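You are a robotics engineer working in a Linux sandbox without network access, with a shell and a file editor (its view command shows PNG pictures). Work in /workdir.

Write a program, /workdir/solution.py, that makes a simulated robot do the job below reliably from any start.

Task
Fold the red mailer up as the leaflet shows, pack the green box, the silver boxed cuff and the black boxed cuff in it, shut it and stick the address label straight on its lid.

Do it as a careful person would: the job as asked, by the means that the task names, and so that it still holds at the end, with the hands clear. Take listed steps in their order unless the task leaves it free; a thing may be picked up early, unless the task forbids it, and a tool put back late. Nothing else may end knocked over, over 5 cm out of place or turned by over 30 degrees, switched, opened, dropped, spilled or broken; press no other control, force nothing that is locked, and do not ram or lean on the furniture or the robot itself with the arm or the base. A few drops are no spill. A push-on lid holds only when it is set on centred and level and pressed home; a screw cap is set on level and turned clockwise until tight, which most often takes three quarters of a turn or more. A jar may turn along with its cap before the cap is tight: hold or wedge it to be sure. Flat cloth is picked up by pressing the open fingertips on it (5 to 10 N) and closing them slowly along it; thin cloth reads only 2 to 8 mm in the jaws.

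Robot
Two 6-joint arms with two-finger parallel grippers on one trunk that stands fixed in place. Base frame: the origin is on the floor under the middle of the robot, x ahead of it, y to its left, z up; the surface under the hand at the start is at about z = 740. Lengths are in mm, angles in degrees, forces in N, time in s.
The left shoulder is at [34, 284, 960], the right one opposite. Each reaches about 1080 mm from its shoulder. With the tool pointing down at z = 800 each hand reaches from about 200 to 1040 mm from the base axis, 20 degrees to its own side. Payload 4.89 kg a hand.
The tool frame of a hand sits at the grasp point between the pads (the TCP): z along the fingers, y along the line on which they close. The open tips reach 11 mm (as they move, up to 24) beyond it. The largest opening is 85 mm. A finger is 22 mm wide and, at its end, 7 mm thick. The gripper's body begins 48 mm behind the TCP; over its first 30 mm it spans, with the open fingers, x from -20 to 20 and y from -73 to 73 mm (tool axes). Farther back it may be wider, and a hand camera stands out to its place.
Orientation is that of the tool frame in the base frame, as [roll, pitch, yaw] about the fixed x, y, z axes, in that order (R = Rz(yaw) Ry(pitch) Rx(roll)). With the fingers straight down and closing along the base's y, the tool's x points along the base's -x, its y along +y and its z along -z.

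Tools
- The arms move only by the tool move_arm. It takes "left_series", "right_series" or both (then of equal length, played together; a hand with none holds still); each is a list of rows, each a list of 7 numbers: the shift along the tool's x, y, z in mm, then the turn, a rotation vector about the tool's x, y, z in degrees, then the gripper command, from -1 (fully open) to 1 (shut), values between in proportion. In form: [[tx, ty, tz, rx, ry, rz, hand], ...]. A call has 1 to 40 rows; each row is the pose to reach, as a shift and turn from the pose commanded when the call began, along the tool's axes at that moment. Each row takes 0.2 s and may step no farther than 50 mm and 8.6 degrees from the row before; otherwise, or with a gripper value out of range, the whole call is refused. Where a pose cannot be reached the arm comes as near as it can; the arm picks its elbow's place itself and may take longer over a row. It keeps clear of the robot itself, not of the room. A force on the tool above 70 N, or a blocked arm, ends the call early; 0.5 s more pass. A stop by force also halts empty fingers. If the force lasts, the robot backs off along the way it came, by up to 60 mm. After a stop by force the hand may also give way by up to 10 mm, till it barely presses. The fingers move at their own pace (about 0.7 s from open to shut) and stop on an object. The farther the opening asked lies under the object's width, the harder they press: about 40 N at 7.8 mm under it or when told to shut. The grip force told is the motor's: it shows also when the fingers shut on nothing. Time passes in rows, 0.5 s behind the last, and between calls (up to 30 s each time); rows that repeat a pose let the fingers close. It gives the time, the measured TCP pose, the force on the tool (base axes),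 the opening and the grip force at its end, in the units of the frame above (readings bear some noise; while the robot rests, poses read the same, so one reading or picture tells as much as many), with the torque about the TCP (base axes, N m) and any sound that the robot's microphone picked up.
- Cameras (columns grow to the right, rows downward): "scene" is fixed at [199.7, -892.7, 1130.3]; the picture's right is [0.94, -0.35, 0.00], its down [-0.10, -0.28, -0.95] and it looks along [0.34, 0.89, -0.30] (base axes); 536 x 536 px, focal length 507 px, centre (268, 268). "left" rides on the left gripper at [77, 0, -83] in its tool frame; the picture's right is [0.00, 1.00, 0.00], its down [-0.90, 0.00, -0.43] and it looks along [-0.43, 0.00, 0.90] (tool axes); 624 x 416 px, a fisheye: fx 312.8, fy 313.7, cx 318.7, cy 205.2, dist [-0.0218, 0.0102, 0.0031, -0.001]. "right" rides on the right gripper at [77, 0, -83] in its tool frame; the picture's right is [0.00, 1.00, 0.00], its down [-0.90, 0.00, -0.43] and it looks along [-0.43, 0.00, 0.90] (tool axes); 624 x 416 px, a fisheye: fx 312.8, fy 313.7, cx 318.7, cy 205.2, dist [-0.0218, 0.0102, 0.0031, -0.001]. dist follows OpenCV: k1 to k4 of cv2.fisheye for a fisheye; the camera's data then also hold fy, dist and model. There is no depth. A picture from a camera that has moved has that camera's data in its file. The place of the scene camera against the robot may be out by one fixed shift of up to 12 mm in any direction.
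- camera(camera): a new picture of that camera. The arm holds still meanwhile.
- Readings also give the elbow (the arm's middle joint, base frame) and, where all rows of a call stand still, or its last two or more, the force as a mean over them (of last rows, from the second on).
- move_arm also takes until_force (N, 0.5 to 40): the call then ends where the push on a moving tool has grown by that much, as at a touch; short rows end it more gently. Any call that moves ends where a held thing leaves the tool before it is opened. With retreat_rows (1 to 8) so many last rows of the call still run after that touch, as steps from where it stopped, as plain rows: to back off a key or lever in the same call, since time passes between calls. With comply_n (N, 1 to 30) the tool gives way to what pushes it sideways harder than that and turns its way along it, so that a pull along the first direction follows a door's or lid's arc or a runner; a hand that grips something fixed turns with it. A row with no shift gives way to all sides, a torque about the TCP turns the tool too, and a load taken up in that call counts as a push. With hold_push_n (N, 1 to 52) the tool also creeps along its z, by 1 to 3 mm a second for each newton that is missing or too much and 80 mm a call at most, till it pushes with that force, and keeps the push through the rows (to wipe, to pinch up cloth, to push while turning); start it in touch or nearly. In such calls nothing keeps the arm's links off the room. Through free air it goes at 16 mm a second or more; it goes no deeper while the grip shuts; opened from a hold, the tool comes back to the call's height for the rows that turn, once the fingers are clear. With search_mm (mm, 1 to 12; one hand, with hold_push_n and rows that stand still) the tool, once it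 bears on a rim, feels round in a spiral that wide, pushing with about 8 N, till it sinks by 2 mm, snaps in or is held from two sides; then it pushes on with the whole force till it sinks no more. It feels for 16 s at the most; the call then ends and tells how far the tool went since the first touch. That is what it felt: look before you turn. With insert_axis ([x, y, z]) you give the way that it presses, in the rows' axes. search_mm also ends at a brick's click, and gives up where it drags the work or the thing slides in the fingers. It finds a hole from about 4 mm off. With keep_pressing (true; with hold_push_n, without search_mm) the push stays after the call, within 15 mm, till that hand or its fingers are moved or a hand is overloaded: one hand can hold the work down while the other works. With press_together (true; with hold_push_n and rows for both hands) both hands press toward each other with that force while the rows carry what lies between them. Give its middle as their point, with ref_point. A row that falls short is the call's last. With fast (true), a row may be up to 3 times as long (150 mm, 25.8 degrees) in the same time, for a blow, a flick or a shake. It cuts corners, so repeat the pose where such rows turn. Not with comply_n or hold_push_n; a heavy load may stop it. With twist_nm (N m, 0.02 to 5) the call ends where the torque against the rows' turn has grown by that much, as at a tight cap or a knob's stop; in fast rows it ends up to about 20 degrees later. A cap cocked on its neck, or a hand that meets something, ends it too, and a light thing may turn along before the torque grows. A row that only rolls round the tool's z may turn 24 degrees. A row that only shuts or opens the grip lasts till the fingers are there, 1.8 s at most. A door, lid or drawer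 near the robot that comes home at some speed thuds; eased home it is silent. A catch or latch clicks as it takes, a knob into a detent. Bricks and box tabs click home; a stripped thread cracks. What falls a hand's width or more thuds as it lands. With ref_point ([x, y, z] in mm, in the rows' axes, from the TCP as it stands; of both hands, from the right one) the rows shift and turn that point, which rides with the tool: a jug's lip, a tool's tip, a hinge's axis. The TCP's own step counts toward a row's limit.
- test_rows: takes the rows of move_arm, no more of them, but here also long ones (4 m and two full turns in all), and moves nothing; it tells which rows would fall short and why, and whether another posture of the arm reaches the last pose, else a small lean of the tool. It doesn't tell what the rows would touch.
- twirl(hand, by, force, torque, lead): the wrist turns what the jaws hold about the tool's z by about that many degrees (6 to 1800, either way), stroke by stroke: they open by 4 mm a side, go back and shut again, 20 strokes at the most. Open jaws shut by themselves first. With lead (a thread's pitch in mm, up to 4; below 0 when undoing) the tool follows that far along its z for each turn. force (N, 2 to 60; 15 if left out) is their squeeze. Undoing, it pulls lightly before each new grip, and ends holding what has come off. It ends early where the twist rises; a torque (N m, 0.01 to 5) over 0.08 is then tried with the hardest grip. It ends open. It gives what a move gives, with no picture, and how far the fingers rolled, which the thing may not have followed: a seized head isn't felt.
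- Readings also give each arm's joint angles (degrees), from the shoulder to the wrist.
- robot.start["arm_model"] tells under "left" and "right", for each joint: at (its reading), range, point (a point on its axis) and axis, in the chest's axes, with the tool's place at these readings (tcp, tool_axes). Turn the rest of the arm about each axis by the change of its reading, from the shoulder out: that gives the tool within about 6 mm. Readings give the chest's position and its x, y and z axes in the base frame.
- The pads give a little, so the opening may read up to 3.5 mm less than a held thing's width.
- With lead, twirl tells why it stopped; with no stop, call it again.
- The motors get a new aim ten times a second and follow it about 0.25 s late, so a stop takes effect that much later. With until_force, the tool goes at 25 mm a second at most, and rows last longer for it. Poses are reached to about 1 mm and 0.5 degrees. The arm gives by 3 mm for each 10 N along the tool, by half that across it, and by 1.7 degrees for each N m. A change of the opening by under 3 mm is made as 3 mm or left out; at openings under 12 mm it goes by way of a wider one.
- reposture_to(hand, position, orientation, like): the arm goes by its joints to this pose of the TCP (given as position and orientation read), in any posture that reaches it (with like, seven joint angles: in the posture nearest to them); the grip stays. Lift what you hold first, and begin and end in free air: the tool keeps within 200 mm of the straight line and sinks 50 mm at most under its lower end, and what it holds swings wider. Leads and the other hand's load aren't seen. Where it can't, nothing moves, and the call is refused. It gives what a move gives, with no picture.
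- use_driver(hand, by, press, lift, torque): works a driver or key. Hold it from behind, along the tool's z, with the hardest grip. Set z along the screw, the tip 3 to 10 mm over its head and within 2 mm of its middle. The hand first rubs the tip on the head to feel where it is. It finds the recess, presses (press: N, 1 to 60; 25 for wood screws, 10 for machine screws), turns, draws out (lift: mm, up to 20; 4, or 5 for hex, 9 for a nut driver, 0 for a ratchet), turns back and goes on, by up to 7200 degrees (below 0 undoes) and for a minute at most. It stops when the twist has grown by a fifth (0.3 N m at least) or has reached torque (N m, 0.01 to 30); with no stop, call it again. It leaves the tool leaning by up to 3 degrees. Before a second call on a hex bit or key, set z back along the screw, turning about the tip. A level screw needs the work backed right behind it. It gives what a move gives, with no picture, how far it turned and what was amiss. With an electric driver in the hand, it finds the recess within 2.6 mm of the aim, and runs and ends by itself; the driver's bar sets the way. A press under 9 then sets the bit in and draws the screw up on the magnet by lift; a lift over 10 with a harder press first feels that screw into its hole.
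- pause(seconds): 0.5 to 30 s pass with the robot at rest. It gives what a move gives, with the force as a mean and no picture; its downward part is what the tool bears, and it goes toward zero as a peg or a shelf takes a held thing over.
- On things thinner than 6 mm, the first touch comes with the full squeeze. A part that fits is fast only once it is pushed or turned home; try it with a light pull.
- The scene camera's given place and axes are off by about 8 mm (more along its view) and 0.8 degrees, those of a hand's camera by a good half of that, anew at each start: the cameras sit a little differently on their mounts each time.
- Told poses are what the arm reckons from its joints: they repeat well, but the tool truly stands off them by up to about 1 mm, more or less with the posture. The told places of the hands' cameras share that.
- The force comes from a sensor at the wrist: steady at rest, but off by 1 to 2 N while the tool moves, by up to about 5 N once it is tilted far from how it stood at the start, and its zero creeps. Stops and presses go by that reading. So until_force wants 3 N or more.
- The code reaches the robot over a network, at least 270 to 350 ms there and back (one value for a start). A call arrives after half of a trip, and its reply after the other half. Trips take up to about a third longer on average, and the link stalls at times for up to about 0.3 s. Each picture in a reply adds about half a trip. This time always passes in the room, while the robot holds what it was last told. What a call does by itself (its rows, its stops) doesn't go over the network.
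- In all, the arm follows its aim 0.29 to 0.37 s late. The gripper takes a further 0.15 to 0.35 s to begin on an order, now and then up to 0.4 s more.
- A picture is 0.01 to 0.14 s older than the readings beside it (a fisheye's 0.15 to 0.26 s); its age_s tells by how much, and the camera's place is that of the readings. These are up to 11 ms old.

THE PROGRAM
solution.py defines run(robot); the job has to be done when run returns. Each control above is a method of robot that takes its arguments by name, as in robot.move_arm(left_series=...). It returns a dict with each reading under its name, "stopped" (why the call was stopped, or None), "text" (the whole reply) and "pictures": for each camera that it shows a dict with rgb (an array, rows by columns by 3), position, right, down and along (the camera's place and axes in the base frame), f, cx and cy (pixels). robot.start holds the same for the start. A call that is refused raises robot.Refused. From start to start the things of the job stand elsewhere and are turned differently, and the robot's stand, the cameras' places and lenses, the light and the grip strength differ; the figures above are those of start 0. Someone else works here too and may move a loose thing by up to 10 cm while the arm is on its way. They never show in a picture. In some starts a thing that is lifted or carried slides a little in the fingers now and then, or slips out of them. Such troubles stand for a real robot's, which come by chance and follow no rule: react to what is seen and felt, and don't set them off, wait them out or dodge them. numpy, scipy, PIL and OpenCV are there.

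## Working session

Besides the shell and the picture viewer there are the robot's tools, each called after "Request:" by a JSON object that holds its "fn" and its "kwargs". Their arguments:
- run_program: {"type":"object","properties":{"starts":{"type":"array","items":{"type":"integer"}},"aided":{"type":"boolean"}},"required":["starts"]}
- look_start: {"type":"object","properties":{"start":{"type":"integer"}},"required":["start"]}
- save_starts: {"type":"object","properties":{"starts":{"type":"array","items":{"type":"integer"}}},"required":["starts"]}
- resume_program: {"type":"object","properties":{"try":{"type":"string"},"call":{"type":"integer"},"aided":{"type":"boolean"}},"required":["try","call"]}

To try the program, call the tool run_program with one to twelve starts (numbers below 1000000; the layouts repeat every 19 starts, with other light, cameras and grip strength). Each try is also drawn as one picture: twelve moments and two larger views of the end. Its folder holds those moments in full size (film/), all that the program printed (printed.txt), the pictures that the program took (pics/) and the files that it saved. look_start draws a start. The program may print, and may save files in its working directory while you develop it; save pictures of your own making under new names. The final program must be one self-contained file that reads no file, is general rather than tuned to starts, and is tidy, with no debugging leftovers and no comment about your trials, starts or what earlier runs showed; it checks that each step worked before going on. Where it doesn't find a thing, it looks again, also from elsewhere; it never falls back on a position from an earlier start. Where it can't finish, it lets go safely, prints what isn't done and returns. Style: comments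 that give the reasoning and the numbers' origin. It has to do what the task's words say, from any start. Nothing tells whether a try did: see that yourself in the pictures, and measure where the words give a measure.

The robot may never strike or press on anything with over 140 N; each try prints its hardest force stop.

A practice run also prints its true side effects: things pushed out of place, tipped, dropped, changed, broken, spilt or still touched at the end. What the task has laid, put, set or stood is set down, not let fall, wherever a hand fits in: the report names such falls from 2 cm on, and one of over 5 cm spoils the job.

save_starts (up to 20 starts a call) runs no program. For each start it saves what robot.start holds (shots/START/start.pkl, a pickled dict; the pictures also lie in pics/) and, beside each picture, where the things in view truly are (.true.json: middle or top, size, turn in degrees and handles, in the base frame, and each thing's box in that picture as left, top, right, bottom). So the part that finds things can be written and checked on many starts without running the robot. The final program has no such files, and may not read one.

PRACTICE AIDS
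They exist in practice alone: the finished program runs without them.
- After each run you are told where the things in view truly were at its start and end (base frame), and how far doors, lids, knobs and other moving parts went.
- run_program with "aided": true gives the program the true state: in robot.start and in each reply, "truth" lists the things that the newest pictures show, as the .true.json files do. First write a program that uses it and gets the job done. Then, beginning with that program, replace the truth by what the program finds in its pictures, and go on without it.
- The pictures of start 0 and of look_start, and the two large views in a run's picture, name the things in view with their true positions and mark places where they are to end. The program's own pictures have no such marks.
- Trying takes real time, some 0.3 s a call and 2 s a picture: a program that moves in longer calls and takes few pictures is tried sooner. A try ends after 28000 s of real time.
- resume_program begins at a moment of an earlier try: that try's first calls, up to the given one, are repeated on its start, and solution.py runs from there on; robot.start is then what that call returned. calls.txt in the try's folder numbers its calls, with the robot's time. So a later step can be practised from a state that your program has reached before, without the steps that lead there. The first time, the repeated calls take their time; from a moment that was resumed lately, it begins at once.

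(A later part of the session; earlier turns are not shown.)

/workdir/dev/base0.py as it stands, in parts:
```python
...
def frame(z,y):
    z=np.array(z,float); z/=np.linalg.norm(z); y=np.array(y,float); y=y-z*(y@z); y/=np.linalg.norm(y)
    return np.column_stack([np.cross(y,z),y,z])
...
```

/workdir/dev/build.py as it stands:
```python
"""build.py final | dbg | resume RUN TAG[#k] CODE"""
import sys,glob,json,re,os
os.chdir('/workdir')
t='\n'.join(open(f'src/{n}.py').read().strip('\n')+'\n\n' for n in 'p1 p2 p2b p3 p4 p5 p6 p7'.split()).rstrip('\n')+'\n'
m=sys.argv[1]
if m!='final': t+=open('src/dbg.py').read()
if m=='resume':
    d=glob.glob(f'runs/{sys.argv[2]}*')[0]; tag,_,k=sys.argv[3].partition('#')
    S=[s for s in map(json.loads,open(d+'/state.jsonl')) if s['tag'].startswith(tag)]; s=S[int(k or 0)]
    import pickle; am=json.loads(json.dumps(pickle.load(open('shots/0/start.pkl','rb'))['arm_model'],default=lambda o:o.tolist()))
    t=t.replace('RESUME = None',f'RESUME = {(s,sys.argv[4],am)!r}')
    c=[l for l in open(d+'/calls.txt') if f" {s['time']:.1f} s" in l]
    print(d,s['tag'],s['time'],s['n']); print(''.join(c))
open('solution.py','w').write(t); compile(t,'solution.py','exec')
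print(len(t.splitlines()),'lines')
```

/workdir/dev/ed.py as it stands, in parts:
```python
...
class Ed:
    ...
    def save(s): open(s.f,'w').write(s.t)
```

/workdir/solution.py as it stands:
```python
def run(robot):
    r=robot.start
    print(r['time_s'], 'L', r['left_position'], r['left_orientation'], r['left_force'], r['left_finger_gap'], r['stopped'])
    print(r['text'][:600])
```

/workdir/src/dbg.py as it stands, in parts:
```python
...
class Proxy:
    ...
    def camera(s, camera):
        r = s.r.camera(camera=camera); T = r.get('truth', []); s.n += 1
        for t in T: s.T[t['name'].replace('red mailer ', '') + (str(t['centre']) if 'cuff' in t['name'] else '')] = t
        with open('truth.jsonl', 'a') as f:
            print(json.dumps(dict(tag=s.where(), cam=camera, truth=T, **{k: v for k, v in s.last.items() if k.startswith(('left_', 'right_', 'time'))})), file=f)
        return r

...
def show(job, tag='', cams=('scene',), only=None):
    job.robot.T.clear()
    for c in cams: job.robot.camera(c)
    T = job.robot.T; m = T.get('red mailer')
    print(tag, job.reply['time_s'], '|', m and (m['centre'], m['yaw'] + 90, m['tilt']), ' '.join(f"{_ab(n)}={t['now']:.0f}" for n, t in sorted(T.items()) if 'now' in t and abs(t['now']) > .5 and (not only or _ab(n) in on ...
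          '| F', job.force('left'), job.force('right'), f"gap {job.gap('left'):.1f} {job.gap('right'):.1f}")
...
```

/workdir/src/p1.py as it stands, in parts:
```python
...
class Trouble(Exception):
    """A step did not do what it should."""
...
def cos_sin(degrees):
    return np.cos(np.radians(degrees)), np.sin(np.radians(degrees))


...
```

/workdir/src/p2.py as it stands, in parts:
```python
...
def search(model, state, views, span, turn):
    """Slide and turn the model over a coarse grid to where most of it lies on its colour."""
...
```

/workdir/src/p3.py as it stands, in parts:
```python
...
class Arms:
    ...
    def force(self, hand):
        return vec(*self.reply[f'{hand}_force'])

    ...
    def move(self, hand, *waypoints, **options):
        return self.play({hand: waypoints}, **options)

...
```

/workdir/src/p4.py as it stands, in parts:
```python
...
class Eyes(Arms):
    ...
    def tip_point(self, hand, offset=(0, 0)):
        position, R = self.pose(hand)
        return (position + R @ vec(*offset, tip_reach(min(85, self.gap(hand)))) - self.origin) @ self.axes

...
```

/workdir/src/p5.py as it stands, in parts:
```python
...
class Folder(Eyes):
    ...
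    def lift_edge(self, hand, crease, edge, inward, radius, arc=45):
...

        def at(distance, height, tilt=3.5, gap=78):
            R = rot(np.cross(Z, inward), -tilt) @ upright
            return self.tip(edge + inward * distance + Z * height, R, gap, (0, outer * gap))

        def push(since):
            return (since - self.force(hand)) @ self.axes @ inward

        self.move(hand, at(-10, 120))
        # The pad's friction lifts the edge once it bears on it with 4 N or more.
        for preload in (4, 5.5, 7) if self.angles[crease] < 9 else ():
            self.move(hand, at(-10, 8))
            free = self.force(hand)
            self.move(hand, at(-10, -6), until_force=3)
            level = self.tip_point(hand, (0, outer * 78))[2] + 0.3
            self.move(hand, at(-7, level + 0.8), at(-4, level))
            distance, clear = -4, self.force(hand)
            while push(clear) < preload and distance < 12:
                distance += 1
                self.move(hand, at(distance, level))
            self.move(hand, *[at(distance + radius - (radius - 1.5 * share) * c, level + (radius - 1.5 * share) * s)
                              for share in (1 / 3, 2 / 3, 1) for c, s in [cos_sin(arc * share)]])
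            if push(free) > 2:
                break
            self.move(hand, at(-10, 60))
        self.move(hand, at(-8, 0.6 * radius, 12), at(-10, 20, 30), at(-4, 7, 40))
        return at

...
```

```bash
cd /workdir && cat > dev/liftstat.py <<'E'
import re,glob,sys,numpy as np
out=[]
for d in sorted(glob.glob('runs/*')):
    n=int(d.split('/')[1].split('_')[0])
    if n<int(sys.argv[1]): continue
    try: L=open(d+'/log.txt').read().splitlines()
    except: continue
    rows=[]
    for l in L:
        m=re.search(r't=([\d.]+) (\S*lift_edge) (\w) n=(\d+) p=\[([^\]]*)\] F=\[([^\]]*)\]',l)
        if m: rows.append((m[2].split('/')[-2]+m[3],int(m[4]),np.array(m[5].split(),float),np.array(m[6].split(),float),'until_force' in l))
    i=0
    while i<len(rows):
        if rows[i][4]:
            t=rows[i]; j=i+2
            while j<len(rows) and rows[j][1]==1: j+=1
            creep=rows[i+1:j]
            if j>=len(rows): break
            free=[c for c in creep if np.linalg.norm((c[3]-creep[0][3])[:2])<1.2]
            ok=j+1<len(rows) and rows[j+1][1]>2 and not (j+2<len(rows) and rows[j+2][0]==t[0] and any(r[4] for r in rows[j+1:j+5] if r[0]==t[0] and np.linalg.norm(r[2]-t[2])<8))
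            out.append((d[5:],t[0],round(free[-1][2][2]-t[2][2],1),round(creep[-1][2][2]-t[2][2],1),len(creep)-1,round(float(np.linalg.norm((creep[-1][3]-creep[0][3])[:2])),1),round(float(np.linalg.norm(rows[j][3][:2])),1),round(t[3][2],1),round(free[-1][3][2],1)))
            i=j
        i+=1
bad=[o for o in out if o[6]<2.5 or o[4]>=16]
print(len(out),'attempts',len(bad),'bad')
for o in bad: print(o)
for k in sorted({o[1] for o in out}):
    h=np.array([o[2] for o in out if o[1]==k]); a=np.array([o[6] for o in out if o[1]==k])
    print(k,len(h),'free height pct',np.percentile(h,[0,10,50,90,100]),'arc push',np.percentile(a,[0,10,50,90,100]))
h=np.array([o[2] for o in out]); b=np.array([o in bad for o in out])
for lo in np.arange(-.4,1.4,.2): 
    m=(h>=lo-1e-6)&(h<lo+.2-1e-6); print(round(lo,1),m.sum(),b[m].sum())
E
python dev/liftstat.py 95; sed -n '/def raise_back/,/def raise_front/p;/def fold_side/,/def fold_tray/p' src/p5.py; grep -n "lift_edge" src/*.py
```

```text
231 attempts 14 bad
('097_start24', 'raise_frontl', np.float64(0.4), np.float64(2.0), 16, 2.3, 0.3, np.float64(1.5), np.float64(0.6))
('097_start33', 'raise_frontl', np.float64(0.8), np.float64(1.7), 16, 3.1, 0.6, np.float64(0.9), np.float64(0.4))
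('107_start65', 'raise_frontl', np.float64(0.6), np.float64(1.9), 16, 3.5, 0.2, np.float64(1.2), np.float64(0.1))
('107_start85', 'raise_frontl', np.float64(1.2), np.float64(1.6), 7, 4.2, 0.4, np.float64(1.4), np.float64(1.9))
('109_start102', 'raise_frontl', np.float64(1.1), np.float64(2.5), 16, 3.5, 1.3, np.float64(1.7), np.float64(1.9))
('109_start102', 'fold_sider', np.float64(1.1), np.float64(1.8), 16, 2.7, 0.5, np.float64(0.5), np.float64(3.2))
('109_start111', 'raise_frontl', np.float64(0.9), np.float64(2.2), 16, 3.4, 0.2, np.float64(1.1), np.float64(2.1))
('119_start107', 'fold_sider', np.float64(1.4), np.float64(2.6), 16, 2.4, 0.1, np.float64(0.9), np.float64(3.4))
('119_start229', 'raise_frontl', np.float64(0.9), np.float64(1.5), 8, 4.4, 0.7, np.float64(1.3), np.float64(0.4))
('119_start229', 'raise_frontl', np.float64(1.1), np.float64(1.6), 16, 3.1, 0.6, np.float64(0.9), np.float64(0.2))
('122_start119', 'raise_frontl', np.float64(1.0), np.float64(2.2), 16, 2.3, 0.7, np.float64(1.2), np.float64(0.6))
('122_start119', 'raise_frontl', np.float64(0.8), np.float64(2.2), 16, 2.6, 0.7, np.float64(1.1), np.float64(-0.2))
('122_start120', 'raise_frontl', np.float64(0.9), np.float64(2.0), 16, 3.7, 0.9, np.float64(1.9), np.float64(1.1))
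('122_start122', 'raise_frontl', np.float64(0.4), np.float64(2.3), 16, 3.9, 0.3, np.float64(1.0), np.float64(0.6))
fold_sidel 54 free height pct [-0.2  0.1  0.4  0.8  1.5] arc push [3.8  5.26 6.35 7.2  8.7 ]
fold_sider 56 free height pct [-0.3  0.   0.4  0.8  1.4] arc push [0.1  4.3  5.65 6.6  6.9 ]
raise_backr 55 free height pct [-0.2  0.   0.5  0.7  0.9] arc push [5.4 5.7 6.7 7.5 8.1]
raise_frontl 66 free height pct [-0.1  0.2  0.7  1.   1.2] arc push [0.2  0.65 6.15 7.   8.2 ]
-0.4 1 0
-0.2 11 0
0.0 24 0
0.2 42 0
0.4 46 2
0.6 59 1
0.8 29 5
1.0 16 4
1.2 1 1
    def raise_back(self):
        """Fold the back wall by its lid: pinch the right wing and carry the lid over the floor."""
        if self.angles['back'] > 20:
            return
        along = 68

        def wing(wall, lid, fold, gap=0, slant=35, out=0):
            """Jaws on the wing, with the wall and the lid at these slopes and the wing folded so far."""
            (cw, sw), (cl, sl), (cf, sf) = cos_sin(wall), cos_sin(lid), cos_sin(fold)
            up_lid, normal = vec(cl, 0, sl), vec(-sl, 0, cl)
            outward = normal * sf - Y * cf
            z = -(np.array([outward, up_lid]).T @ cos_sin(slant))
            point = vec(HALF_DEPTH + WALL * cw, -102, 1.5 + WALL * sw) + along * up_lid + 39 * outward - out * z
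            return self.origin + self.axes @ point, self.axes @ frame(z, Y * sf + normal * cf), gap

        self.play({'left': [self.tip((200, 120, 200), DOWN)], 'right': [self.tip((200, -150, 200), DOWN, 78)]})
        self.hold('left', 226, 20, lean(0, 10), 20)
        at = self.lift_edge('right', 'right wing', vec(226, -168, 0), Y, 66)
        self.angles['right wing'] = 15
        self.rise('left', 60)
        self.hold('left', -44, 20, lean(-20, 10, -30), 30, 60)
        self.move('right', at(14, 7, 40), at(24, 10, 30),
                  wing(0, 0, 75, 78, 15, -4), wing(0, 0, 78, 50, 15), wing(0, 0, 80, 16, 15))
        self.pinch('right')
        self.angles['right wing'] = 79
        # With the wing in hand, slide the blank square and away from the leaflet.
        self.rise('left', 60)
        self.move('left', self.tip((-20, 120, 200), DOWN))
        self.look()
        self.slide('right', max(self.place[0] - 15, min(self.place[0], 380)), FOLDING_PLACE[1] - 5)
        self.look()
        self.hold('left', -44, 20, lean(-20, 10, -30), 30)
        # Only here can the arm reach far enough for the slanted grip that the fold needs.
        self.move('right', jaws(16), STAY, wing(0, 0, 80, 16))
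        self.pinch('right')
        # The wing unfolds on the way, which keeps the wrist within its range, and ends a little bent back.
        self.move('right', *[wing(*k) for k in (
            (15, 15, 76), (30, 30, 68), (45, 44, 56), (60, 58, 42), (75, 68, 27), (90, 78, 12),
            (103, 83, 5), (115, 88, 0), (135, 96, -8), (150, 100, -16), (163, 100, -21))])
        self.press('right', 33, self.axes @ vec(-0.2, 0, -1), 10)
        along += (self.pose('right')[0] - wing(163, 100, -21)[0])[2]
        self.move('right', *[wing(*k) for k in (
            (160, 100, -21), (145, 98, -15), (130, 92, -9), (110, 80, -3), (90, 63, -3))])
        self.move('left', self.tip((-50, 25, 60), lean(-20, 10, -30)), self.tip((-30, 120, 200), DOWN))
        self.move('right', wing(90, 63, -3, 50), STAY, wing(90, 63, -3, 50, out=70))
        self.angles.update({'back': 82, 'lid': -29, 'right wing': -3, 'left back ear': -36, 'right back ear': -36})

    def push_back(self):
        """Push the mailer out by its back wall, so that the front wall can be reached from outside."""
        def at(x, height):
            return self.tip((x, 0, height), lean(-20), 80, (-11, 0))

        self.move('left', at(40, 120))
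        self.check_unmoved()
        self.move('left', at(50, 14), at(HALF_DEPTH, 14))
        self.slide('left', max(FOLDING_PLACE[0], self.place[0] + 5), self.place[1])
        self.move('left', at(45, 16), at(20, 120))

    def raise_front(self):
    def fold_side(self, side):
        """Stand a side wall up, roll its inner part over the ears and latch it in the floor."""
        hand = HAND[side]

        def upper(slope, radius):
            """The back of the inner finger against the wall, this far out from the floor's crease."""
            c, s = cos_sin(slope)
            return self.tip((0, side * (113 + radius * c), radius * s), lean(0, side * 45), 66, (0, -side * 36.5))

        def astride(y, height, tilt, gap):
            """The outer finger's pad against the wall, while the inner one rolls the rest over."""
            return self.tip((0, side * y, height), lean(0, side * tilt), gap, (0, side * gap / 2))

        rest = self.angles[f'{hand} outer']
        if rest < 80:
            self.clicks = 0
        self.recentre(FOLDING_PLACE)
        self.move(hand, self.tip((-20, side * 230, 150), DOWN))
        # Leaning back, the lid cannot buckle at its hinge, and its wing is clear of the rising wall.
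        self.hold_lid(-side, 4)
        if rest < 20:
            at = self.lift_edge(hand, f'{hand} inner', vec(0, side * 277, 0), -side * Y, 80, 40)

            def under(slope, radius, tilt=35, gap=78):
                c, s = cos_sin(slope)
                return at(164 - radius * c, radius * s, tilt, gap)

            # After a first fold past upright the wall rests at 45 degrees, with room under it.
            self.move(hand, at(14, 7, 40), at(26, 18, 40), under(20, 135, 40), under(35, 130, 40), under(50, 125),
                      under(65, 122), under(80, 120), under(95, 118), under(106, 113, gap=45))
            self.move(hand, under(95, 118, gap=45), under(85, 122), under(65, 130), under(50, 150), under(45, 190, 40))
        if self.angles[f'{hand} inner'] < 45:
            self.move(hand, upper(40, 165), upper(45, 125), upper(60, 118), upper(75, 116))
            self.move(hand, upper(90, 115), upper(105, 113))
        else:
            # A wall that was rolled but not latched has sprung out as a hook: pass the inner finger over it.
            arc = [astride(117 + 55 * c, 55 * s, 55, 85) for slope in np.linspace(rest - 12, 90, 5)
                   for c, s in [cos_sin(slope)]]
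            self.move(hand, astride(225, 75, 55, 85), *arc, step=15)
        self.angles.update({f'{hand} outer': 50, f'{hand} rim': 35, f'{hand} inner': 65})
        self.move(hand, astride(117, 60, 42, 64))
        self.move(hand, *[astride(116, height, tilt, gap) for height, tilt, gap in (
            (62, 25, 58), (58, 12, 52), (52, 4, 46), (46, 0, 38), (46, 0, 38))])
        self.latch(side)
        self.angles.update({f'{hand} outer': 90, f'{hand} rim': 92, f'{hand} inner': 88,
                            f'{hand} front ear': 90, f'{hand} back ear': 90})

    def latch(self, side):
        """Close the jaws on the double wall with the palm on its rim, then press the tabs home.

        The tabs rub on the floor before they reach their slots, and jam if the finger bears them
        down. So the hand rises while it swings the inner wall out, and goes down only afterward.
        """
        hand = HAND[side]
        self.move(hand, *[self.tip((0, side * 116.5, height), DOWN, gap, (0, side * gap / 2)) for height, gap in (
            (26, 38), (28, 30), (30, 24), (32, 19), (34, 15), (34, 15))], step=5)
        if self.gap(hand) > 24:
            raise Trouble('the inner wall does not go in')
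        for x in (0, 15, -15):
            self.move(hand, self.tip((x, side * 109.5, 28), DOWN, 15), self.tip((x, side * 109.5, 6), DOWN, 15), step=5)
            self.move(hand, jaws(0))
            # The pinch brings the tabs over their slots but takes most of the push, so ease it under load.
            self.move(hand, *[STAY] * 6, *[jaws(14)] * 8, hold_push_n=45)
            self.move(hand, self.tip((x, side * 109.5, 28), DOWN, 14))
            if self.clicks:
                break
        self.move(hand, jaws(24))
        self.rise(hand, 130)
        self.release_lid(-side)
        if not self.clicks:
            raise Trouble('the tabs do not click')

    def fold_tray(self):
src/p5.py:140:    def lift_edge(self, hand, crease, edge, inward, radius, arc=45):
src/p5.py:194:        at = self.lift_edge('right', 'right wing', vec(226, -168, 0), Y, 66)
src/p5.py:256:            at = self.lift_edge('left', 'left front ear', vec(-100, 170, 0), -Y, 60)
src/p5.py:355:            at = self.lift_edge(hand, f'{hand} inner', vec(0, side * 277, 0), -side * Y, 80, 40)
```

```bash
cd /workdir && cat > /tmp/c.py <<'E'
hand='left'
job.place=vec(498.9,-175.8,0.8)
inward=-Y
upright = frame(-Z, inward)
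if upright[0, 0] > 0: upright = frame(-Z, -inward)
outer = -np.sign(inward @ upright[:, 1]) / 2
def at(distance, height, tilt=3.5, gap=78):
    R = rot(np.cross(Z, inward), -tilt) @ upright
    return job.tip(edge + inward * distance + Z * height, R, gap, (0, outer * gap))
def push(since): return (since - job.force(hand)) @ job.axes @ inward
H=lambda: job.tip_point(hand,(0,outer*78))[2]
res={}
for rep in range(7):
  for off in (0.3,-0.1,-0.5,-0.9):
    edge=vec(-100+rep-3,170,0)
    job.move(hand, at(-10,8)); free=job.force(hand)
    job.move(hand, at(-10,-6), until_force=3)
    t=H(); level=t+off
    job.move(hand, at(-7, level + 0.8), at(-4, level))
    d,clear=-4,job.force(hand); top=0; drag=0
    while push(clear)<6 and d<12 and H()<t+1.4:
        d+=1; job.move(hand, at(d, level)); top=max(top,push(clear))
        if d<=-1: drag=max(drag,push(free)); h=H()-t
    res.setdefault(off,[]).append(f"{'RIDE' if H()>=t+1.4 or d>=12 else 'ok'} d{d} top{top:.1f} h{h:.1f} drag{drag:.1f} fz{job.force(hand)[2]:.1f}")
    job.move(hand, at(d-6,level+1), at(-10,8))
for k,v in res.items(): print(k,' | '.join(v))
show(job,'',only=['lfe','fw'])
E
python dev/build.py resume 124_start135 raise_front "$(cat /tmp/c.py)"
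```

```text
runs/124_start135 raise_front  217.6 149
146 217.6 s move_arm

1879 lines
```

Request:
{"fn": "resume_program", "kwargs": {"try": "123_start135", "call": 162, "aided": true}}

```text
start 135: the program ran to its end; ended at 623 s after 325 calls; force stops 0; side effects: po mailer front is still touched; picture: runs/131_start135/film.png
truly, at the start (base frame, mm): red mailer middle [436.0, -102.0, 741.0], turned -70.0 degrees; green box middle [417.0, 234.0, 751.0], turned 124.0 degrees; red mailer inside top [440.0, -100.0, 743.0], turned -70.0 degrees; boxed cuff middle [640.0, -328.0, 774.0], turned 163.0 degrees; boxed cuff middle [443.0, -432.0, 774.0], turned 160.0 degrees; address label middle [572.0, 269.0, 815.0], turned -91.0 degrees; label feeder middle [605.0, 269.0, 777.0], turned -91.0 degrees; red mailer left lid wing middle [589.0, 95.0, 741.0], turned to 0.0 degrees (shut 90.0, open 0.0); red mailer right inner wall middle [518.0, -325.0, 741.0], turned to 0.0 degrees (shut 90.0, open 0.0); red mailer right wall top middle [504.0, -286.0, 741.0], turned to 0.0 degrees (shut 90.0, open 0.0); red mailer left back ear middle [486.0, 66.0, 741.0], turned to 0.0 degrees (shut 90.0, open 0.0); red mailer lid middle [634.0, -29.0, 741.0], turned to -0.0 degrees (shut 90.0, open 0.0); red mailer tuck flap middle [728.0, 5.0, 741.0], turned to -0.0 degrees (shut 90.0, open 0.0); red mailer right outer wall middle [489.0, -245.0, 741.0], turned to -0.0 degrees (shut 90.0, open 0.0); red mailer right back ear middle [583.0, -197.0, 741.0], turned to 0.0 degrees (shut 90.0, open 0.0); red mailer back wall middle [536.0, -65.0, 741.0], turned to -0.0 degrees (shut 90.0, open 0.0)
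truly, at the end (base frame, mm): red mailer middle [501.0, -179.0, 742.0], turned -90.0 degrees; green box middle [417.0, 234.0, 751.0], turned 124.0 degrees; red mailer inside top [505.0, -179.0, 743.0], turned -90.0 degrees; boxed cuff middle [692.0, -629.0, 774.0], turned -180.0 degrees; address label middle [572.0, 269.0, 815.0], turned -91.0 degrees; red mailer left front ear middle [395.0, -40.0, 742.0], turned to 1.2 degrees (shut 90.0, open 0.0); red mailer front wall middle [395.0, -180.0, 741.0], turned to 0.0 degrees (shut 90.0, open 0.0); red mailer left outer wall middle [499.0, -26.0, 742.0], turned to 0.0 degrees (shut 90.0, open 0.0); red mailer left wall top middle [499.0, 17.0, 742.0], turned to -0.0 degrees (shut 90.0, open 0.0); red mailer right front ear middle [397.0, -320.0, 742.0], turned to 0.0 degrees (shut 90.0, open 0.0); red mailer left inner wall middle [499.0, 59.0, 742.0], turned to 0.0 degrees (shut 90.0, open 0.0); red mailer right outer wall middle [502.0, -332.0, 742.0], turned to 0.0 degrees (shut 90.0, open 0.0); red mailer back wall middle [573.0, -178.0, 781.0], turned to 81.4 degrees (shut 90.0, open 0.0); red mailer left back ear middle [588.0, -43.0, 777.0], turned to -33.6 degrees (shut 90.0, open 0.0); red mailer right wall top middle [502.0, -375.0, 742.0], turned to -0.0 degrees (shut 90.0, open 0.0); red mailer right back ear middle [590.0, -313.0, 777.0], turned to -33.6 degrees (shut 90.0, open 0.0)
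truly, parts that move: red mailer left lid wing turns from 90 (shut) to 0 (open) degrees: 0 at the start, 0 to 0 on the way, 0 at the end; red mailer right inner wall turns from 90 (shut) to 0 (open) degrees: 0 at the start, 0 to 0 on the way, 0 at the end; red mailer right wall top turns from 90 (shut) to 0 (open) degrees: 0 at the start, 0 to 0 on the way, -0 at the end; red mailer left back ear turns from 90 (shut) to 0 (open) degrees: 0 at the start, -33.7 to 0 on the way, -33.6 at the end; red mailer lid turns from 90 (shut) to 0 (open) degrees: -0 at the start, -0 to -0 on the way, -0 at the end; red mailer tuck flap turns from 90 (shut) to 0 (open) degrees: -0 at the start, -0 to -0 on the way, -0 at the end; red mailer right outer wall turns from 90 (shut) to 0 (open) degrees: -0 at the start, -0 to -0 on the way, 0 at the end; red mailer right back ear turns from 90 (shut) to 0 (open) degrees: 0 at the start, -33.7 to 0 on the way, -33.6 at the end
0.3 RIDE d2 top2.4 h0.6 drag0.5 fz5.6 | ok d3 top7.9 h0.2 drag1.0 fz0.6 | ok d3 top7.8 h-0.1 drag0.7 fz0.8 | ok d3 top6.6 h0.5 drag0.4 fz0.4 | ok d3 top7.3 h0.5 drag0.4 fz1.2 | ok d4 top7.6 h0.7 drag0.6 fz0.9 | ok d3 top7.2 h0.4 drag1.1 fz0.6
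-0.1 ok d2 top7.1 h-0.2 drag1.7 fz0.6 | ok d3 top7.7 h0.3 drag0.6 fz0.5 | ok d3 top7.1 h0.0 drag1.4 fz0.2 | ok d4 top7.8 h0.2 drag0.7 fz0.3 | ok d4 top8.1 h0.1 drag0.6 fz0.9 | ok d3 top6.1 h0.5 drag1.0 fz0.3 | ok d4 top7.9 h0.2 drag0.7 fz0.8
-0.5 ok d3 top7.6 h0.1 drag2.5 fz0.9 | ok d3 top7.9 h0.2 drag1.8 fz1.4 | ok d4 top9.3 h-0.2 drag1.6 fz1.5 | ok d4 top6.9 h-0.1 drag2.7 fz1.5 | ok d4 top7.6 h-0.3 drag2.6 fz0.8 | ok d4 top7.0 h0.0 drag1.8 fz2.4 | ok d4 top6.2 h-0.3 drag1.6 fz0.8
-0.9 ok d4 top8.8 h-0.2 drag2.3 fz4.0 | ok d4 top6.6 h-0.2 drag3.0 fz2.0 | ok d4 top6.5 h-0.0 drag2.7 fz2.7 | ok d5 top6.8 h-0.1 drag3.4 fz3.4 | ok d4 top6.1 h-0.3 drag2.8 fz2.6 | ok d5 top6.6 h-0.4 drag2.7 fz3.2 | ok d4 top6.8 h0.0 drag2.6 fz2.1
 622.2 | ([501.0, -179.0, 742.0], 0.0, 0) lfe=1 | F [-0.7  0.2  0.5] [-1.5 -2.8 19.3] gap 78.9 0.0
end 622.2 calls 325
```

```bash
cd /workdir && python - <<'E'
import re
s=open('src/p5.py').read()
old=s[s.index("        self.move(hand, at(-10, 120))\n        # The pad's friction"):s.index("        self.move(hand, at(-8, 0.6 * radius, 12)")]
new='''        def lifts(preload, depth):
            self.move(hand, at(-10, 8))
            free = self.force(hand)
            self.move(hand, at(-10, -6), until_force=3)
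            level = self.tip_point(hand, (0, outer * 78))[2] - depth
            self.move(hand, at(-7, level + 0.8), at(-4, level))
            distance, clear = -4, self.force(hand)
            while push(clear) < preload and distance < 12:
                distance += 1
                self.move(hand, at(distance, level))
            self.move(hand, *[at(distance + radius - (radius - 1.5 * share) * c, level + (radius - 1.5 * share) * s)
                              for share in (1 / 3, 2 / 3, 1) for c, s in [cos_sin(arc * share)]])
            if push(free) > 2:
                return True
            self.move(hand, at(-10, 60))
            return False

        self.move(hand, at(-10, 120))
        # The pad's friction lifts the edge once it bears on it with 4 N or more. The rounded tip can
        # ride over the card from half a millimetre up, so it drags on the table with 1 to 3 N.
        if self.angles[crease] < 9 and not any(lifts(*way) for way in ((4, 0.3), (5.5, 0.7), (7, 1.1))):
            raise Trouble(f'the edge of the {crease} panel does not lift')
'''
open('src/p5.py','w').write(s.replace(old,new))
E
sed -n '/^class Labeller/,$p' src/p7.py; ls runs/123_start129/pics | tail -14; cat runs/123_start129/printed.txt
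```

```text
class Labeller(Shutter):
    """The left hand holds the label by the front right corner, the jaws closing on its faces."""

    @staticmethod
    def at_label(place, x, height, gap=0, tilt=55):
        """The lower fingertip at this point of the label's frame, in line with that corner."""
        axes = rot(Z, place[2])
        R = axes @ lean(-tilt, 0, -90)
        return vec(*place[:2], TABLE) + axes @ vec(x, -39, height) - R @ vec(0, -gap / 2, tip_reach(gap)), R, gap

    def peel(self):
        """Slide a finger under the overhang, fold the front third up, pinch it and lift the label off."""
        self.move('left', (vec(540, 300, TABLE + 280), DOWN, 85))
        place = self.find_label()
        self.move('left', (vec(*place[:2], TABLE + 220), lean(yaw=place[2]), 85))
        place = self.find_label()

        def at(*point):
            return self.at_label(place, *point)

        def raised(tilt, radius=11, gap=0, up=0):
            """On the front third, which bends up about a line 17 mm short of the middle."""
            c, s = cos_sin(90 - tilt)
            return at(-LABEL / 6 - radius * c, FEEDER[2] + radius * s + up, gap, tilt)

        # A flat hand goes under the overhang best, but near the robot the elbow cannot fold that far.
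        for slant in (55, 48, 41, 34):
            if self.reaches('left', at(-60, 220, 24, 0), at(-97, 110, 24, slant), at(-82, 68, 24, slant)):
                break
        else:
            raise Trouble('the label is out of reach')
        self.move('left', at(-60, 220, 24, 0), at(-87, 110, 24, slant))
        self.move('left', at(-72, 68, 24, slant))
        model, views = sheet(FEEDER[2]), [self.view('left')]
        seen = fit(model, place, vec(8, 8, 3), views)
        confirmed, sight = support(model, seen, views, 4)
        if confirmed.sum() < 0.5 * sight.sum() or np.linalg.norm(seen[:2] - place[:2]) > 10:
            raise Trouble('the label is not where it was')
        # The tip goes in 7 mm under the label, until the sloping pad just meets its edge.
        under = 7 * np.tan(np.radians(slant)) - LABEL / 2
        self.move('left', at(under, 68, 24, slant), step=10)
        self.move('left', at(under + 2, 75, 23, slant), raised(slant, 21, 20), raised(40, 16, 16), raised(30, 11, 16),
                  step=5)
        self.move('left', raised(30), STAY)
        self.move('left', raised(10), step=3, turn=4)
        self.move('left', raised(10, up=35), step=2)
        self.move('left', at(0, 150, 0, 10), step=5)
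        self.move('left', at(0, 200, 0, 20), at(-28, 200, 0, slant + 5), step=15)
        # The paper reads as 0.3 to 0.4 mm.
        if self.gap('left') < 0.15:
            raise Trouble('the label is not in the fingers')

    def watch_lid(self, *creases, gap=0):
        """Find the shut mailer, and leave the right hand's camera over the label's spot."""
        def above(height):
            return self.tip((33, -64, height), lean(yaw=90), gap)

        self.move('right', above(215))
        try:
            self.look(*creases)
        except Trouble:
            self.move('right', above(OVER_LID))
            self.look(*creases)
        self.move('right', above(215))

    def label_on_lid(self, rear, front):
        """The label's state as the right hand sees it from over the lid, with about these slopes."""
        model = BentLabel()
        for height in (215, 260, 305):
            self.rise('right', height)
            view = self.view('right')
            for _, x, y, yaw in find_patches(sheet(LID_TOP), (LABEL, LABEL), LID_TOP, view):
                if np.hypot(*self.local((x, y))) < 90:
                    yaw = self.place[2] + (yaw - self.place[2] + 45) % 90 - 45
                    state = fit(model, (x, y, yaw, rear, front), vec(10, 10, 4, 8, 8), [view])
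                    confirmed, sight = support(model, state, [view], 3)
                    if confirmed.sum() > 0.5 * sight.sum():
                        return state
        raise Trouble('the label is not seen on the lid')

    def dab(self, x, y, **options):
        """Press the label down at this point of it. Its glue takes after a second at 10 N."""
        def at(height):
            return self.tip(LABEL_SPOT + (x, y, height), lean(yaw=90))

        self.move('right', at(max(95, self.tip_point('right')[2])), at(LID_TOP + 8))
        self.move('right', at(LID_TOP - 12), until_force=3, step=2)
        self.press('right', 10, rows=8, **options)

    def lay_label(self):
        """Rest the label's far edge on the lid, steer it straight by sight, and tack that edge down.

        Lying flat it would stick too soon, so it is steered with its rear at a slope.
        """
        def goal():
            return vec(*(self.origin + self.axes @ LABEL_SPOT)[:2], self.place[2])

        def at(x, height, *jaws_and_tilt):
            return self.at_label(place, x, height + lift, *jaws_and_tilt)

        def laid(slope, gap=0):
            """The far edge on the lid and the rear two thirds at this slope; 15 mm of the front in the jaws."""
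            (c, s), (cj, sj) = cos_sin(slope), cos_sin(35)
            return at(LABEL / 2 - 66.7 * c - 15 * cj, LID_TOP - 2.5 + 66.7 * s + 15 * sj, gap)

        self.carrying = 'left', 'label'
        self.watch_lid()
        place, lift = goal(), 3
        self.move('left', at(-60, 200), at(-40, 170), step=30, turn=5)
        self.move('left', *map(laid, (50, 40, 30)), step=5)
        for slope in (20, 12, 7, 7, 7, 7, 7):
            self.move('left', laid(slope), step=3, turn=3)
            self.look()
            seen = self.label_on_lid(slope, 30)
            if slope == 7 and (np.abs(seen[:3] - goal()) < (1.5, 1.5, 0.6)).all():
                break
            # The label may have slid in the jaws: move the hand by as much as the label is off.
            turn = goal()[2] - seen[2]
            place = vec(*(goal()[:2] + rot(Z, turn)[:2, :2] @ (place - seen[:3])[:2]), place[2] + turn)
            lift += 66.7 * np.radians(slope - seen[3])
            self.move('left', laid(slope), step=3, turn=3)
        self.carrying = None
        self.dab(33, 0, keep_pressing=True)
        self.move('left', laid(3))
        self.move('left', laid(3, 16), STAY)
        self.move('left', at(-62, LID_TOP + 9, 16), at(-100, LID_TOP + 42, 16), step=5)
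        self.move('right', (self.pose('right')[0] + 20 * Z, None, None))
        self.move('right', self.tip((33, -175, 150), lean(yaw=90)))
        self.move('left', at(-100, LID_TOP + 100, 16, 50), self.tip((-40, 270, 270), DOWN, 16))

    def press_label(self):
        for x, y in ((0, 0), (33, 33), (33, -33), (0, -33), (0, 33), (-33, 33), (-33, 0), (-33, -33)):
            self.move('right', (self.pose('right')[0] + 14 * Z, None, None))
            self.dab(x, y)
        self.rise('right', 215)
        self.watch_lid('lid', gap=85)
        askew = self.label_on_lid(0, 0)[2] - self.place[2]
        if abs(askew) > 4 or self.angles['lid'] < 86:
            raise Trouble(f'the label is {askew:.0f} degrees askew and the lid at {self.angles["lid"]:.0f} degrees')

    def label(self):
        self.move('right', self.tip((-20, -230, 230), DOWN))
        for tries_left in (2, 1, 0):
            try:
                self.peel()
                break
            except Trouble as trouble:
                print(f'peel: {trouble}')
                if not tries_left:
                    raise
                self.withdraw()
        self.lay_label()
        self.press_label()


def run(robot):
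    job = Labeller(robot)
    steps = [('find the mailer', job.survey), ('put the cuffs aside', job.clear_table),
             ('fold the mailer', job.fold_tray), ('pack it', job.pack), ('shut it', job.shut),
             ('stick the label on', job.label)]
    for number, (_, step) in enumerate(steps):
        try:
            step()
        except (Trouble, robot.Refused) as trouble:
            print(f'Stopped: {trouble}. Not done: {", ".join(name for name, _ in steps[number:])}.')
            with suppress(Trouble, robot.Refused):
                job.withdraw()
            return
    print('The mailer is folded, packed, shut and labelled.')
651_left.json
651_left.png
652_right.json
652_right.png
653_right.json
653_right.png
698_scene.json
698_scene.png
699_left.json
699_left.png
700_right.json
700_right.png
702_right.json
702_right.png
The mailer is folded, packed, shut and labelled.
```

```bash
cd /workdir && grep -h -A0 "^LABEL" runs/119_*/log.txt runs/122_*/log.txt runs/124_*/log.txt | cut -c1-190 | tail -80
```

```text
--
LABEL t=1103.7 label_on_lid [ 504.9 -100.6   -0.5   16.2   19.5] true [('address label', [508.0, -101.0, 842.0], -90.0)]
--
LABEL t=1109.3 label_on_lid [ 501.5 -100.    -0.4   12.6   18.9] true [('address label', [504.0, -100.0, 840.0], -90.0)]
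--
LABEL t=1114.5 label_on_lid [ 503.1 -100.1   -1.     7.2   21.9] true [('address label', [505.0, -101.0, 836.0], -91.0)]
--
LABEL t=1208.2 label_on_lid [ 502.3 -100.3   -0.9   -1.    -1.5] true [('address label', [503.0, -101.0, 820.0], -91.0)]
--
LABEL t=1063.7 find_label [560.9 357.6   8.5] true [('address label', [562.0, 357.0, 815.0], -81.0)]
--
LABEL t=1066.6 find_label [561.1 357.7   8.4] true [('address label', [562.0, 357.0, 815.0], -81.0)]
--
LABEL t=1110.3 label_on_lid [ 501.2 -100.8    2.6   18.2   20. ] true [('address label', [505.0, -100.0, 843.0], -87.0)]
--
LABEL t=1115.9 label_on_lid [ 501.9 -101.6   -0.1   12.8   17.4] true [('address label', [504.0, -101.0, 840.0], -90.0)]
--
LABEL t=1121.0 label_on_lid [ 503.1 -101.4   -0.3    7.1   15.7] true [('address label', [505.0, -101.0, 837.0], -90.0)]
--
LABEL t=1213.2 label_on_lid [ 502.7 -101.5    0.1   -1.7   -2.4] true [('address label', [504.0, -101.0, 820.0], -90.0)]
--
LABEL t=1048.8 find_label [606.  394.9  21.4] true [('address label', [608.0, 394.0, 815.0], -69.0)]
--
LABEL t=1051.3 find_label [606.2 394.9  21.3] true [('address label', [608.0, 394.0, 815.0], -69.0)]
--
LABEL t=1095.9 label_on_lid [ 505.8 -100.2    2.2   18.6   20.1] true [('address label', [510.0, -100.0, 843.0], -87.0)]
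--
LABEL t=1101.7 label_on_lid [ 505.6 -100.     0.4   12.8   17.5] true [('address label', [509.0, -100.0, 839.0], -89.0)]
--
LABEL t=1107.2 label_on_lid [ 507.1 -100.    -0.     6.8   21.9] true [('address label', [509.0, -100.0, 836.0], -90.0)]
--
LABEL t=1206.0 label_on_lid [ 507.2 -100.2    0.3   -0.3   -1.3] true [('address label', [509.0, -100.0, 820.0], -90.0)]
--
LABEL t=1053.6 find_label [583.5 357.9 -13.1] true [('address label', [583.0, 359.0, 815.0], -103.0)]
--
LABEL t=1055.8 find_label [583.2 357.6 -13. ] true [('address label', [583.0, 359.0, 815.0], -103.0)]
--
LABEL t=1098.7 label_on_lid [509.4 -98.   -1.6  14.8  17.9] true [('address label', [513.0, -98.0, 842.0], -91.0)]
--
LABEL t=1104.4 label_on_lid [ 501.1 -101.4    0.1   12.3   17.5] true [('address label', [504.0, -101.0, 841.0], -89.0)]
--
LABEL t=1109.5 label_on_lid [ 503.9 -100.7   -0.     7.2   17.7] true [('address label', [506.0, -100.0, 838.0], -90.0)]
--
LABEL t=1203.5 label_on_lid [ 503.3 -101.3   -0.3   -0.9   -1.3] true [('address label', [504.0, -100.0, 820.0], -90.0)]
--
LABEL t=1068.6 find_label [547.8 260.6  17.4] true [('address label', [547.0, 261.0, 815.0], -72.0)]
--
LABEL t=1070.6 find_label [548.  260.2  17.3] true [('address label', [547.0, 261.0, 815.0], -72.0)]
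--
LABEL t=1111.9 label_on_lid [506.3 -99.9   1.4  20.1  21.8] true [('address label', [509.0, -99.0, 844.0], -87.0)]
--
LABEL t=1117.1 label_on_lid [ 510.3 -101.     0.6   13.4   17.7] true [('address label', [511.0, -100.0, 840.0], -89.0)]
--
LABEL t=1121.8 label_on_lid [ 510.2 -100.3    0.4    6.1   19.4] true [('address label', [510.0, -99.0, 836.0], -89.0)]
--
LABEL t=1210.4 label_on_lid [ 509.8 -100.     0.5   -1.1   -0.7] true [('address label', [510.0, -99.0, 820.0], -90.0)]
--
LABEL t=980.3 find_label [648.  277.6  21.3] true [('address label', [648.0, 276.0, 815.0], -69.0)]
--
LABEL t=982.5 find_label [648.4 277.7  21.3] true [('address label', [648.0, 276.0, 815.0], -69.0)]
--
LABEL t=1024.8 label_on_lid [ 510.8 -105.5   -2.7   15.7   19.5] true [('address label', [514.0, -107.0, 843.0], -92.0)]
--
LABEL t=1030.2 label_on_lid [ 507.9 -101.9    1.1   12.5   17.7] true [('address label', [509.0, -103.0, 841.0], -88.0)]
--
LABEL t=1034.9 label_on_lid [ 509.  -103.1    1.1    6.9   23.2] true [('address label', [509.0, -104.0, 838.0], -88.0)]
--
LABEL t=1126.8 label_on_lid [ 507.9 -103.5    0.9   -0.9   -2.5] true [('address label', [508.0, -104.0, 820.0], -89.0)]
--
LABEL t=976.3 find_label [570.1 269.8  -0.6] true [('address label', [572.0, 269.0, 815.0], -91.0)]
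--
LABEL t=978.1 find_label [570.4 269.9  -0.6] true [('address label', [572.0, 269.0, 815.0], -91.0)]
--
LABEL t=1018.7 label_on_lid [504.4 -99.9   3.   18.7  20.3] true [('address label', [508.0, -100.0, 843.0], -86.0)]
--
LABEL t=1023.6 label_on_lid [ 504.  -100.7    1.5   13.1   17.6] true [('address label', [506.0, -101.0, 840.0], -88.0)]
--
LABEL t=1028.4 label_on_lid [ 505.6 -100.5    1.4    7.5   27.2] true [('address label', [507.0, -101.0, 836.0], -89.0)]
--
LABEL t=1118.4 label_on_lid [ 505.  -100.2    1.7   -1.1   -2.2] true [('address label', [506.0, -101.0, 820.0], -89.0)]
```

```bash
cd /workdir && ls runs/123_start129/pics | grep png | tail -24 | tr '\n' ' '; sed -n 625,660p runs/123_start129/calls.txt | tr '\n' ';'; python - <<'E'
from PIL import Image
import glob
f=sorted(glob.glob('/workdir/runs/123_start129/pics/*_right.png'))[-8:]
print(f)
W=Image.new('RGB',(624*3,416*2))
for i,n in enumerate([f[0],f[1],f[3],f[4],f[5],f[7]]): W.paste(Image.open(n),(624*(i%3),416*(i//3)))
W.save('/tmp/lab129.png')
E
```

```text
616_left.png 625_scene.png 626_left.png 627_right.png 632_scene.png 633_left.png 634_right.png 635_right.png 638_scene.png 639_left.png 640_right.png 641_right.png 644_scene.png 645_left.png 646_right.png 647_right.png 650_scene.png 651_left.png 652_right.png 653_right.png 698_scene.png 699_left.png 700_right.png 702_right.png 625 1103.5 s move_arm;626 1105.7 s move_arm;627 1107.9 s move_arm;628 1110.5 s move_arm;629 1111.7 s move_arm;630 1113.2 s move_arm;631 1115.4 s move_arm;632 1118.0 s move_arm;633 1119.1 s move_arm;634 1120.7 s move_arm;635 1122.8 s move_arm;636 1125.4 s move_arm;637 1126.5 s move_arm;638 1127.8 s move_arm;639 1130.1 s move_arm;640 1132.6 s move_arm;641 1133.8 s move_arm;642 1135.3 s move_arm;643 1137.6 s move_arm;644 1140.1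 s move_arm;645 1141.3 s move_arm;646 1142.7 s move_arm;647 1145.0 s move_arm;648 1147.6 s move_arm;649 1148.7 s move_arm;650 1150.1 s move_arm;651 1152.4 s move_arm;652 1155.0 s move_arm;653 1156.1 s move_arm;654 1157.5 s move_arm;655 1159.8 s move_arm;656 1162.3 s move_arm;657 1163.9 s move_arm;658 1165.2 s move_arm;659 1165.5 s camera;660 1166.0 s camera;['/workdir/runs/123_start129/pics/640_right.png', '/workdir/runs/123_start129/pics/641_right.png', '/workdir/runs/123_start129/pics/646_right.png', '/workdir/runs/123_start129/pics/647_right.png', '/workdir/runs/123_start129/pics/652_right.png', '/workdir/runs/123_start129/pics/653_right.png', '/workdir/runs/123_start129/pics/700_right.png', '/workdir/runs/123_start129/pics/702_right.png']
```

View /tmp/lab129.png

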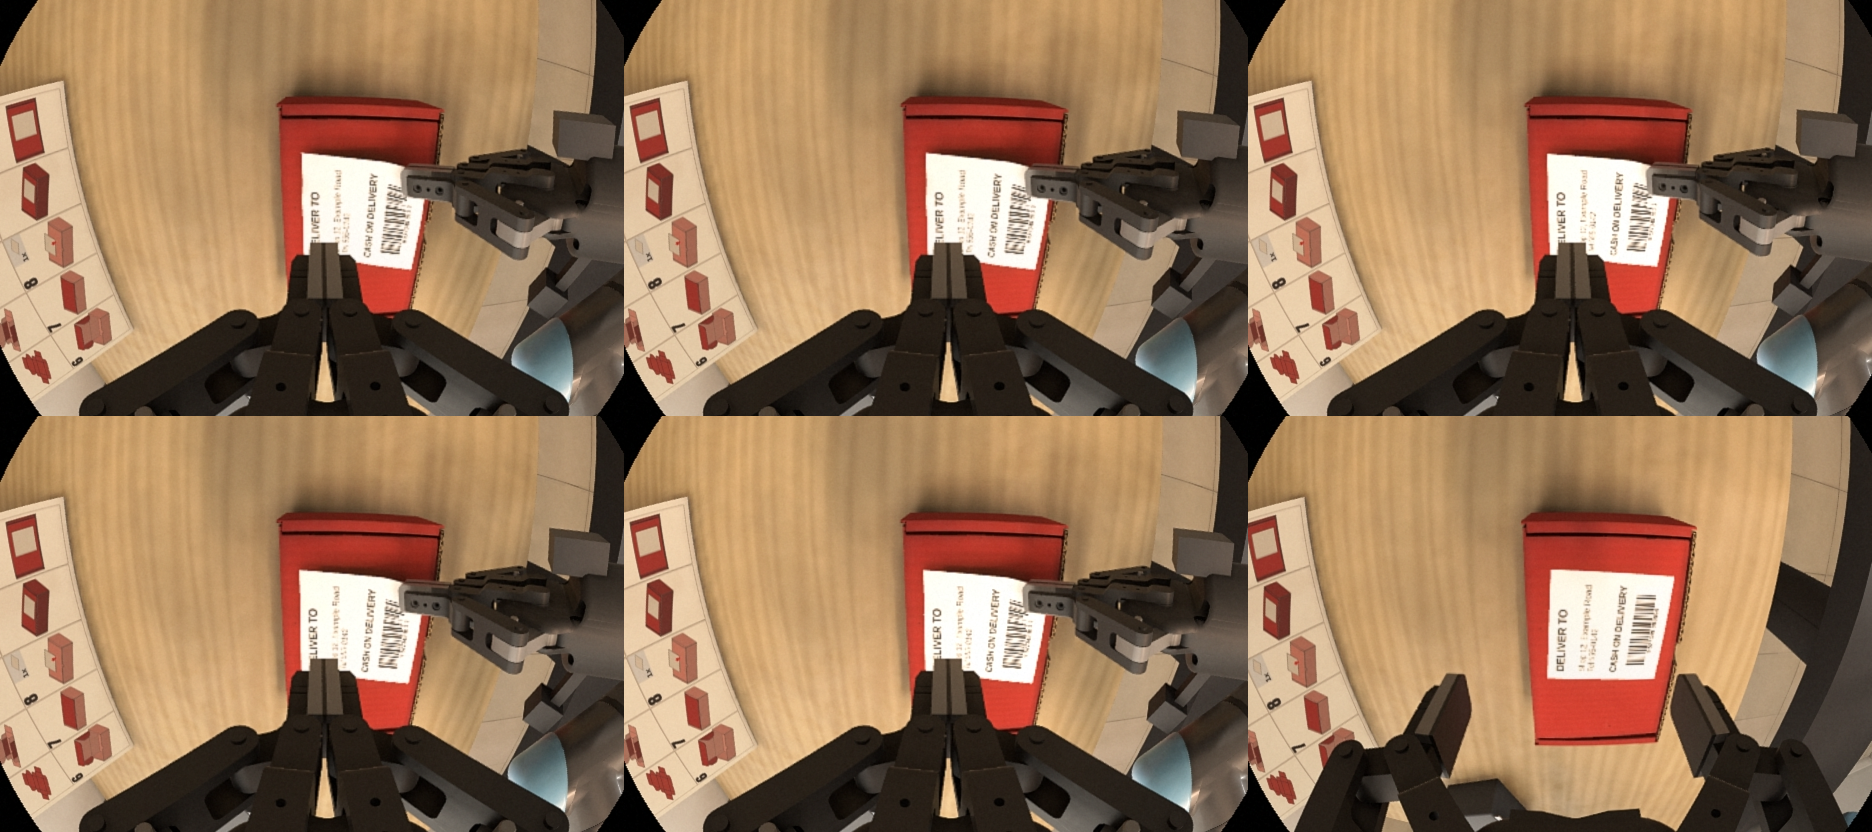

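```bash
cd /workdir && sed -n 600,626p runs/123_start129/calls.txt | tr '\n' ';'; echo; grep -n -A24 "LABEL t=1034.9" runs/124_start129/log.txt | cut -c1-170; cat > solution.py <<'E'
def run(robot):
    r=robot.start
    print(r['time_s'], 'L', r['left_position'], r['left_force'], r['left_finger_gap'], 'R', r['right_position'], r['right_force'])
    for c in ('scene','left','right'):
        for t in robot.camera(camera=c).get('truth',[]):
            if t['name'] in ('address label','red mailer lid','red mailer'): print(c, t['name'], t.get('centre') or t.get('top'), t.get('yaw'), t.get('tilt'))
E
```

```text
600 1070.2 s camera;601 1070.6 s camera;602 1071.1 s camera;603 1071.9 s camera;604 1073.2 s move_arm;605 1074.6 s move_arm;606 1074.9 s camera;607 1075.4 s camera;608 1075.9 s camera;609 1076.7 s camera;610 1078.0 s move_arm;611 1079.2 s move_arm;612 1079.5 s camera;613 1080.0 s camera;614 1080.4 s camera;615 1081.2 s camera;616 1083.4 s move_arm;617 1085.5 s move_arm;618 1088.1 s move_arm;619 1089.2 s move_arm;620 1091.2 s move_arm;621 1095.7 s move_arm;622 1096.8 s move_arm;623 1098.6 s move_arm;624 1102.4 s move_arm;625 1103.5 s move_arm;626 1105.7 s move_arm;
501:LABEL t=1034.9 label_on_lid [ 509.  -103.1    1.1    6.9   23.2] true [('address label', [509.0, -104.0, 838.0], -88.0)]
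502-  t=1039.1 label/lay_label/dab r n=5 p=[ 541.8 -101.6  853.1] F=[ 0.5 -0.6  0.1] gap=0.0    
503-  t=1041.2 label/lay_label/dab r n=10 p=[ 541.8 -101.4  845.4] F=[ 0.4 -0.7  0.5] gap=0.0 {'until_force': 3} stopped in row 7 (right hand): the force on the tool chan
504-  t=1043.8 label/lay_label/dab/press r n=8 p=[ 541.9 -101.4  845.1] F=[-1.6 -2.2  9.5] gap=0.0 {'hold_push_n': 10, 'keep_pressing': True}   
505-  t=1045.0 label/lay_label l n=1 p=[ 461.3 -142.9  853.3] F=[-1.9 -1.8  0.9] gap=0.3    
506-  t=1046.9 label/lay_label l n=2 p=[ 466.1 -142.6  859.8] F=[-1.9 -2.4  0.3] gap=16.0    
507-  t=1051.5 label/lay_label l n=18 p=[ 395.2 -148.2  892.9] F=[-1.6 -2.   0.3] gap=16.0    
508-  t=1052.7 label/lay_label r n=1 p=[ 541.1 -101.8  864.3] F=[ 0.1 -0.5 -0.5] gap=0.0    
509-  t=1054.5 label/lay_label r n=4 p=[ 543.5 -254.   913.4] F=[ 0.3 -0.6 -0.3] gap=0.0    
510-  t=1058.5 label/lay_label l n=15 p=[ 464.4  190.8 1035.2] F=[-0.8  0.1  0.4] gap=16.0    
511-== press_label  t=1058.5 call=591
512-  t=1059.6 label/press_label r n=1 p=[ 542.3 -253.8  927.2] F=[ 0.5 -0.6 -0.4] gap=0.0    
513-  t=1061.8 label/press_label/dab r n=6 p=[ 508.1 -103.4  853.6] F=[ 0.5 -0.5  0.5] gap=0.0    
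514-  t=1064.0 label/press_label/dab r n=10 p=[ 508.3 -103.   844. ] F=[ 1.  -0.5  0.6] gap=0.0 {'until_force': 3} stopped in row 7 (right hand): the force on the tool ch
515-  t=1066.5 label/press_label/dab/press r n=8 p=[ 508.3 -103.   843.8] F=[-1.8 -1.8  9.8] gap=0.0 {'hold_push_n': 10}   
516-  t=1067.7 label/press_label r n=1 p=[ 508.2 -103.2  857.4] F=[ 0.1 -0.6 -0.5] gap=0.0    
517-  t=1069.2 label/press_label/dab r n=3 p=[540.8 -69.7 854. ] F=[ 0.  -0.6  0. ] gap=0.0    
518-  t=1071.3 label/press_label/dab r n=10 p=[540.7 -69.8 845.4] F=[ 0.4 -0.3  1.1] gap=0.0 {'until_force': 3} stopped in row 7 (right hand): the force on the tool chang
519-  t=1073.9 label/press_label/dab/press r n=8 p=[540.7 -69.8 845.1] F=[-1.9 -2.  11.7] gap=0.0 {'hold_push_n': 10}   
520-  t=1075.0 label/press_label r n=1 p=[539.9 -69.9 858.4] F=[ 0.5 -0.4 -0.2] gap=0.0    
521-  t=1076.6 label/press_label/dab r n=3 p=[ 541.4 -135.3  853.9] F=[ 0.1 -0.4 -0.1] gap=0.0    
522-  t=1078.7 label/press_label/dab r n=10 p=[ 541.  -135.   845.3] F=[ 0.1 -0.7  0.9] gap=0.0 {'until_force': 3} stopped in row 6 (right hand): the force on the tool ch
523-  t=1081.2 label/press_label/dab/press r n=8 p=[ 541.  -135.   845.1] F=[-2.1 -1.8 10. ] gap=0.0 {'hold_push_n': 10}   
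524-  t=1082.4 label/press_label r n=1 p=[ 540.8 -135.1  858.6] F=[ 0.5 -0.6 -0.3] gap=0.0    
525-  t=1083.7 label/press_label/dab r n=2 p=[ 509.2 -135.5  853.5] F=[ 0.6 -0.7 -0.4] gap=0.0    
```

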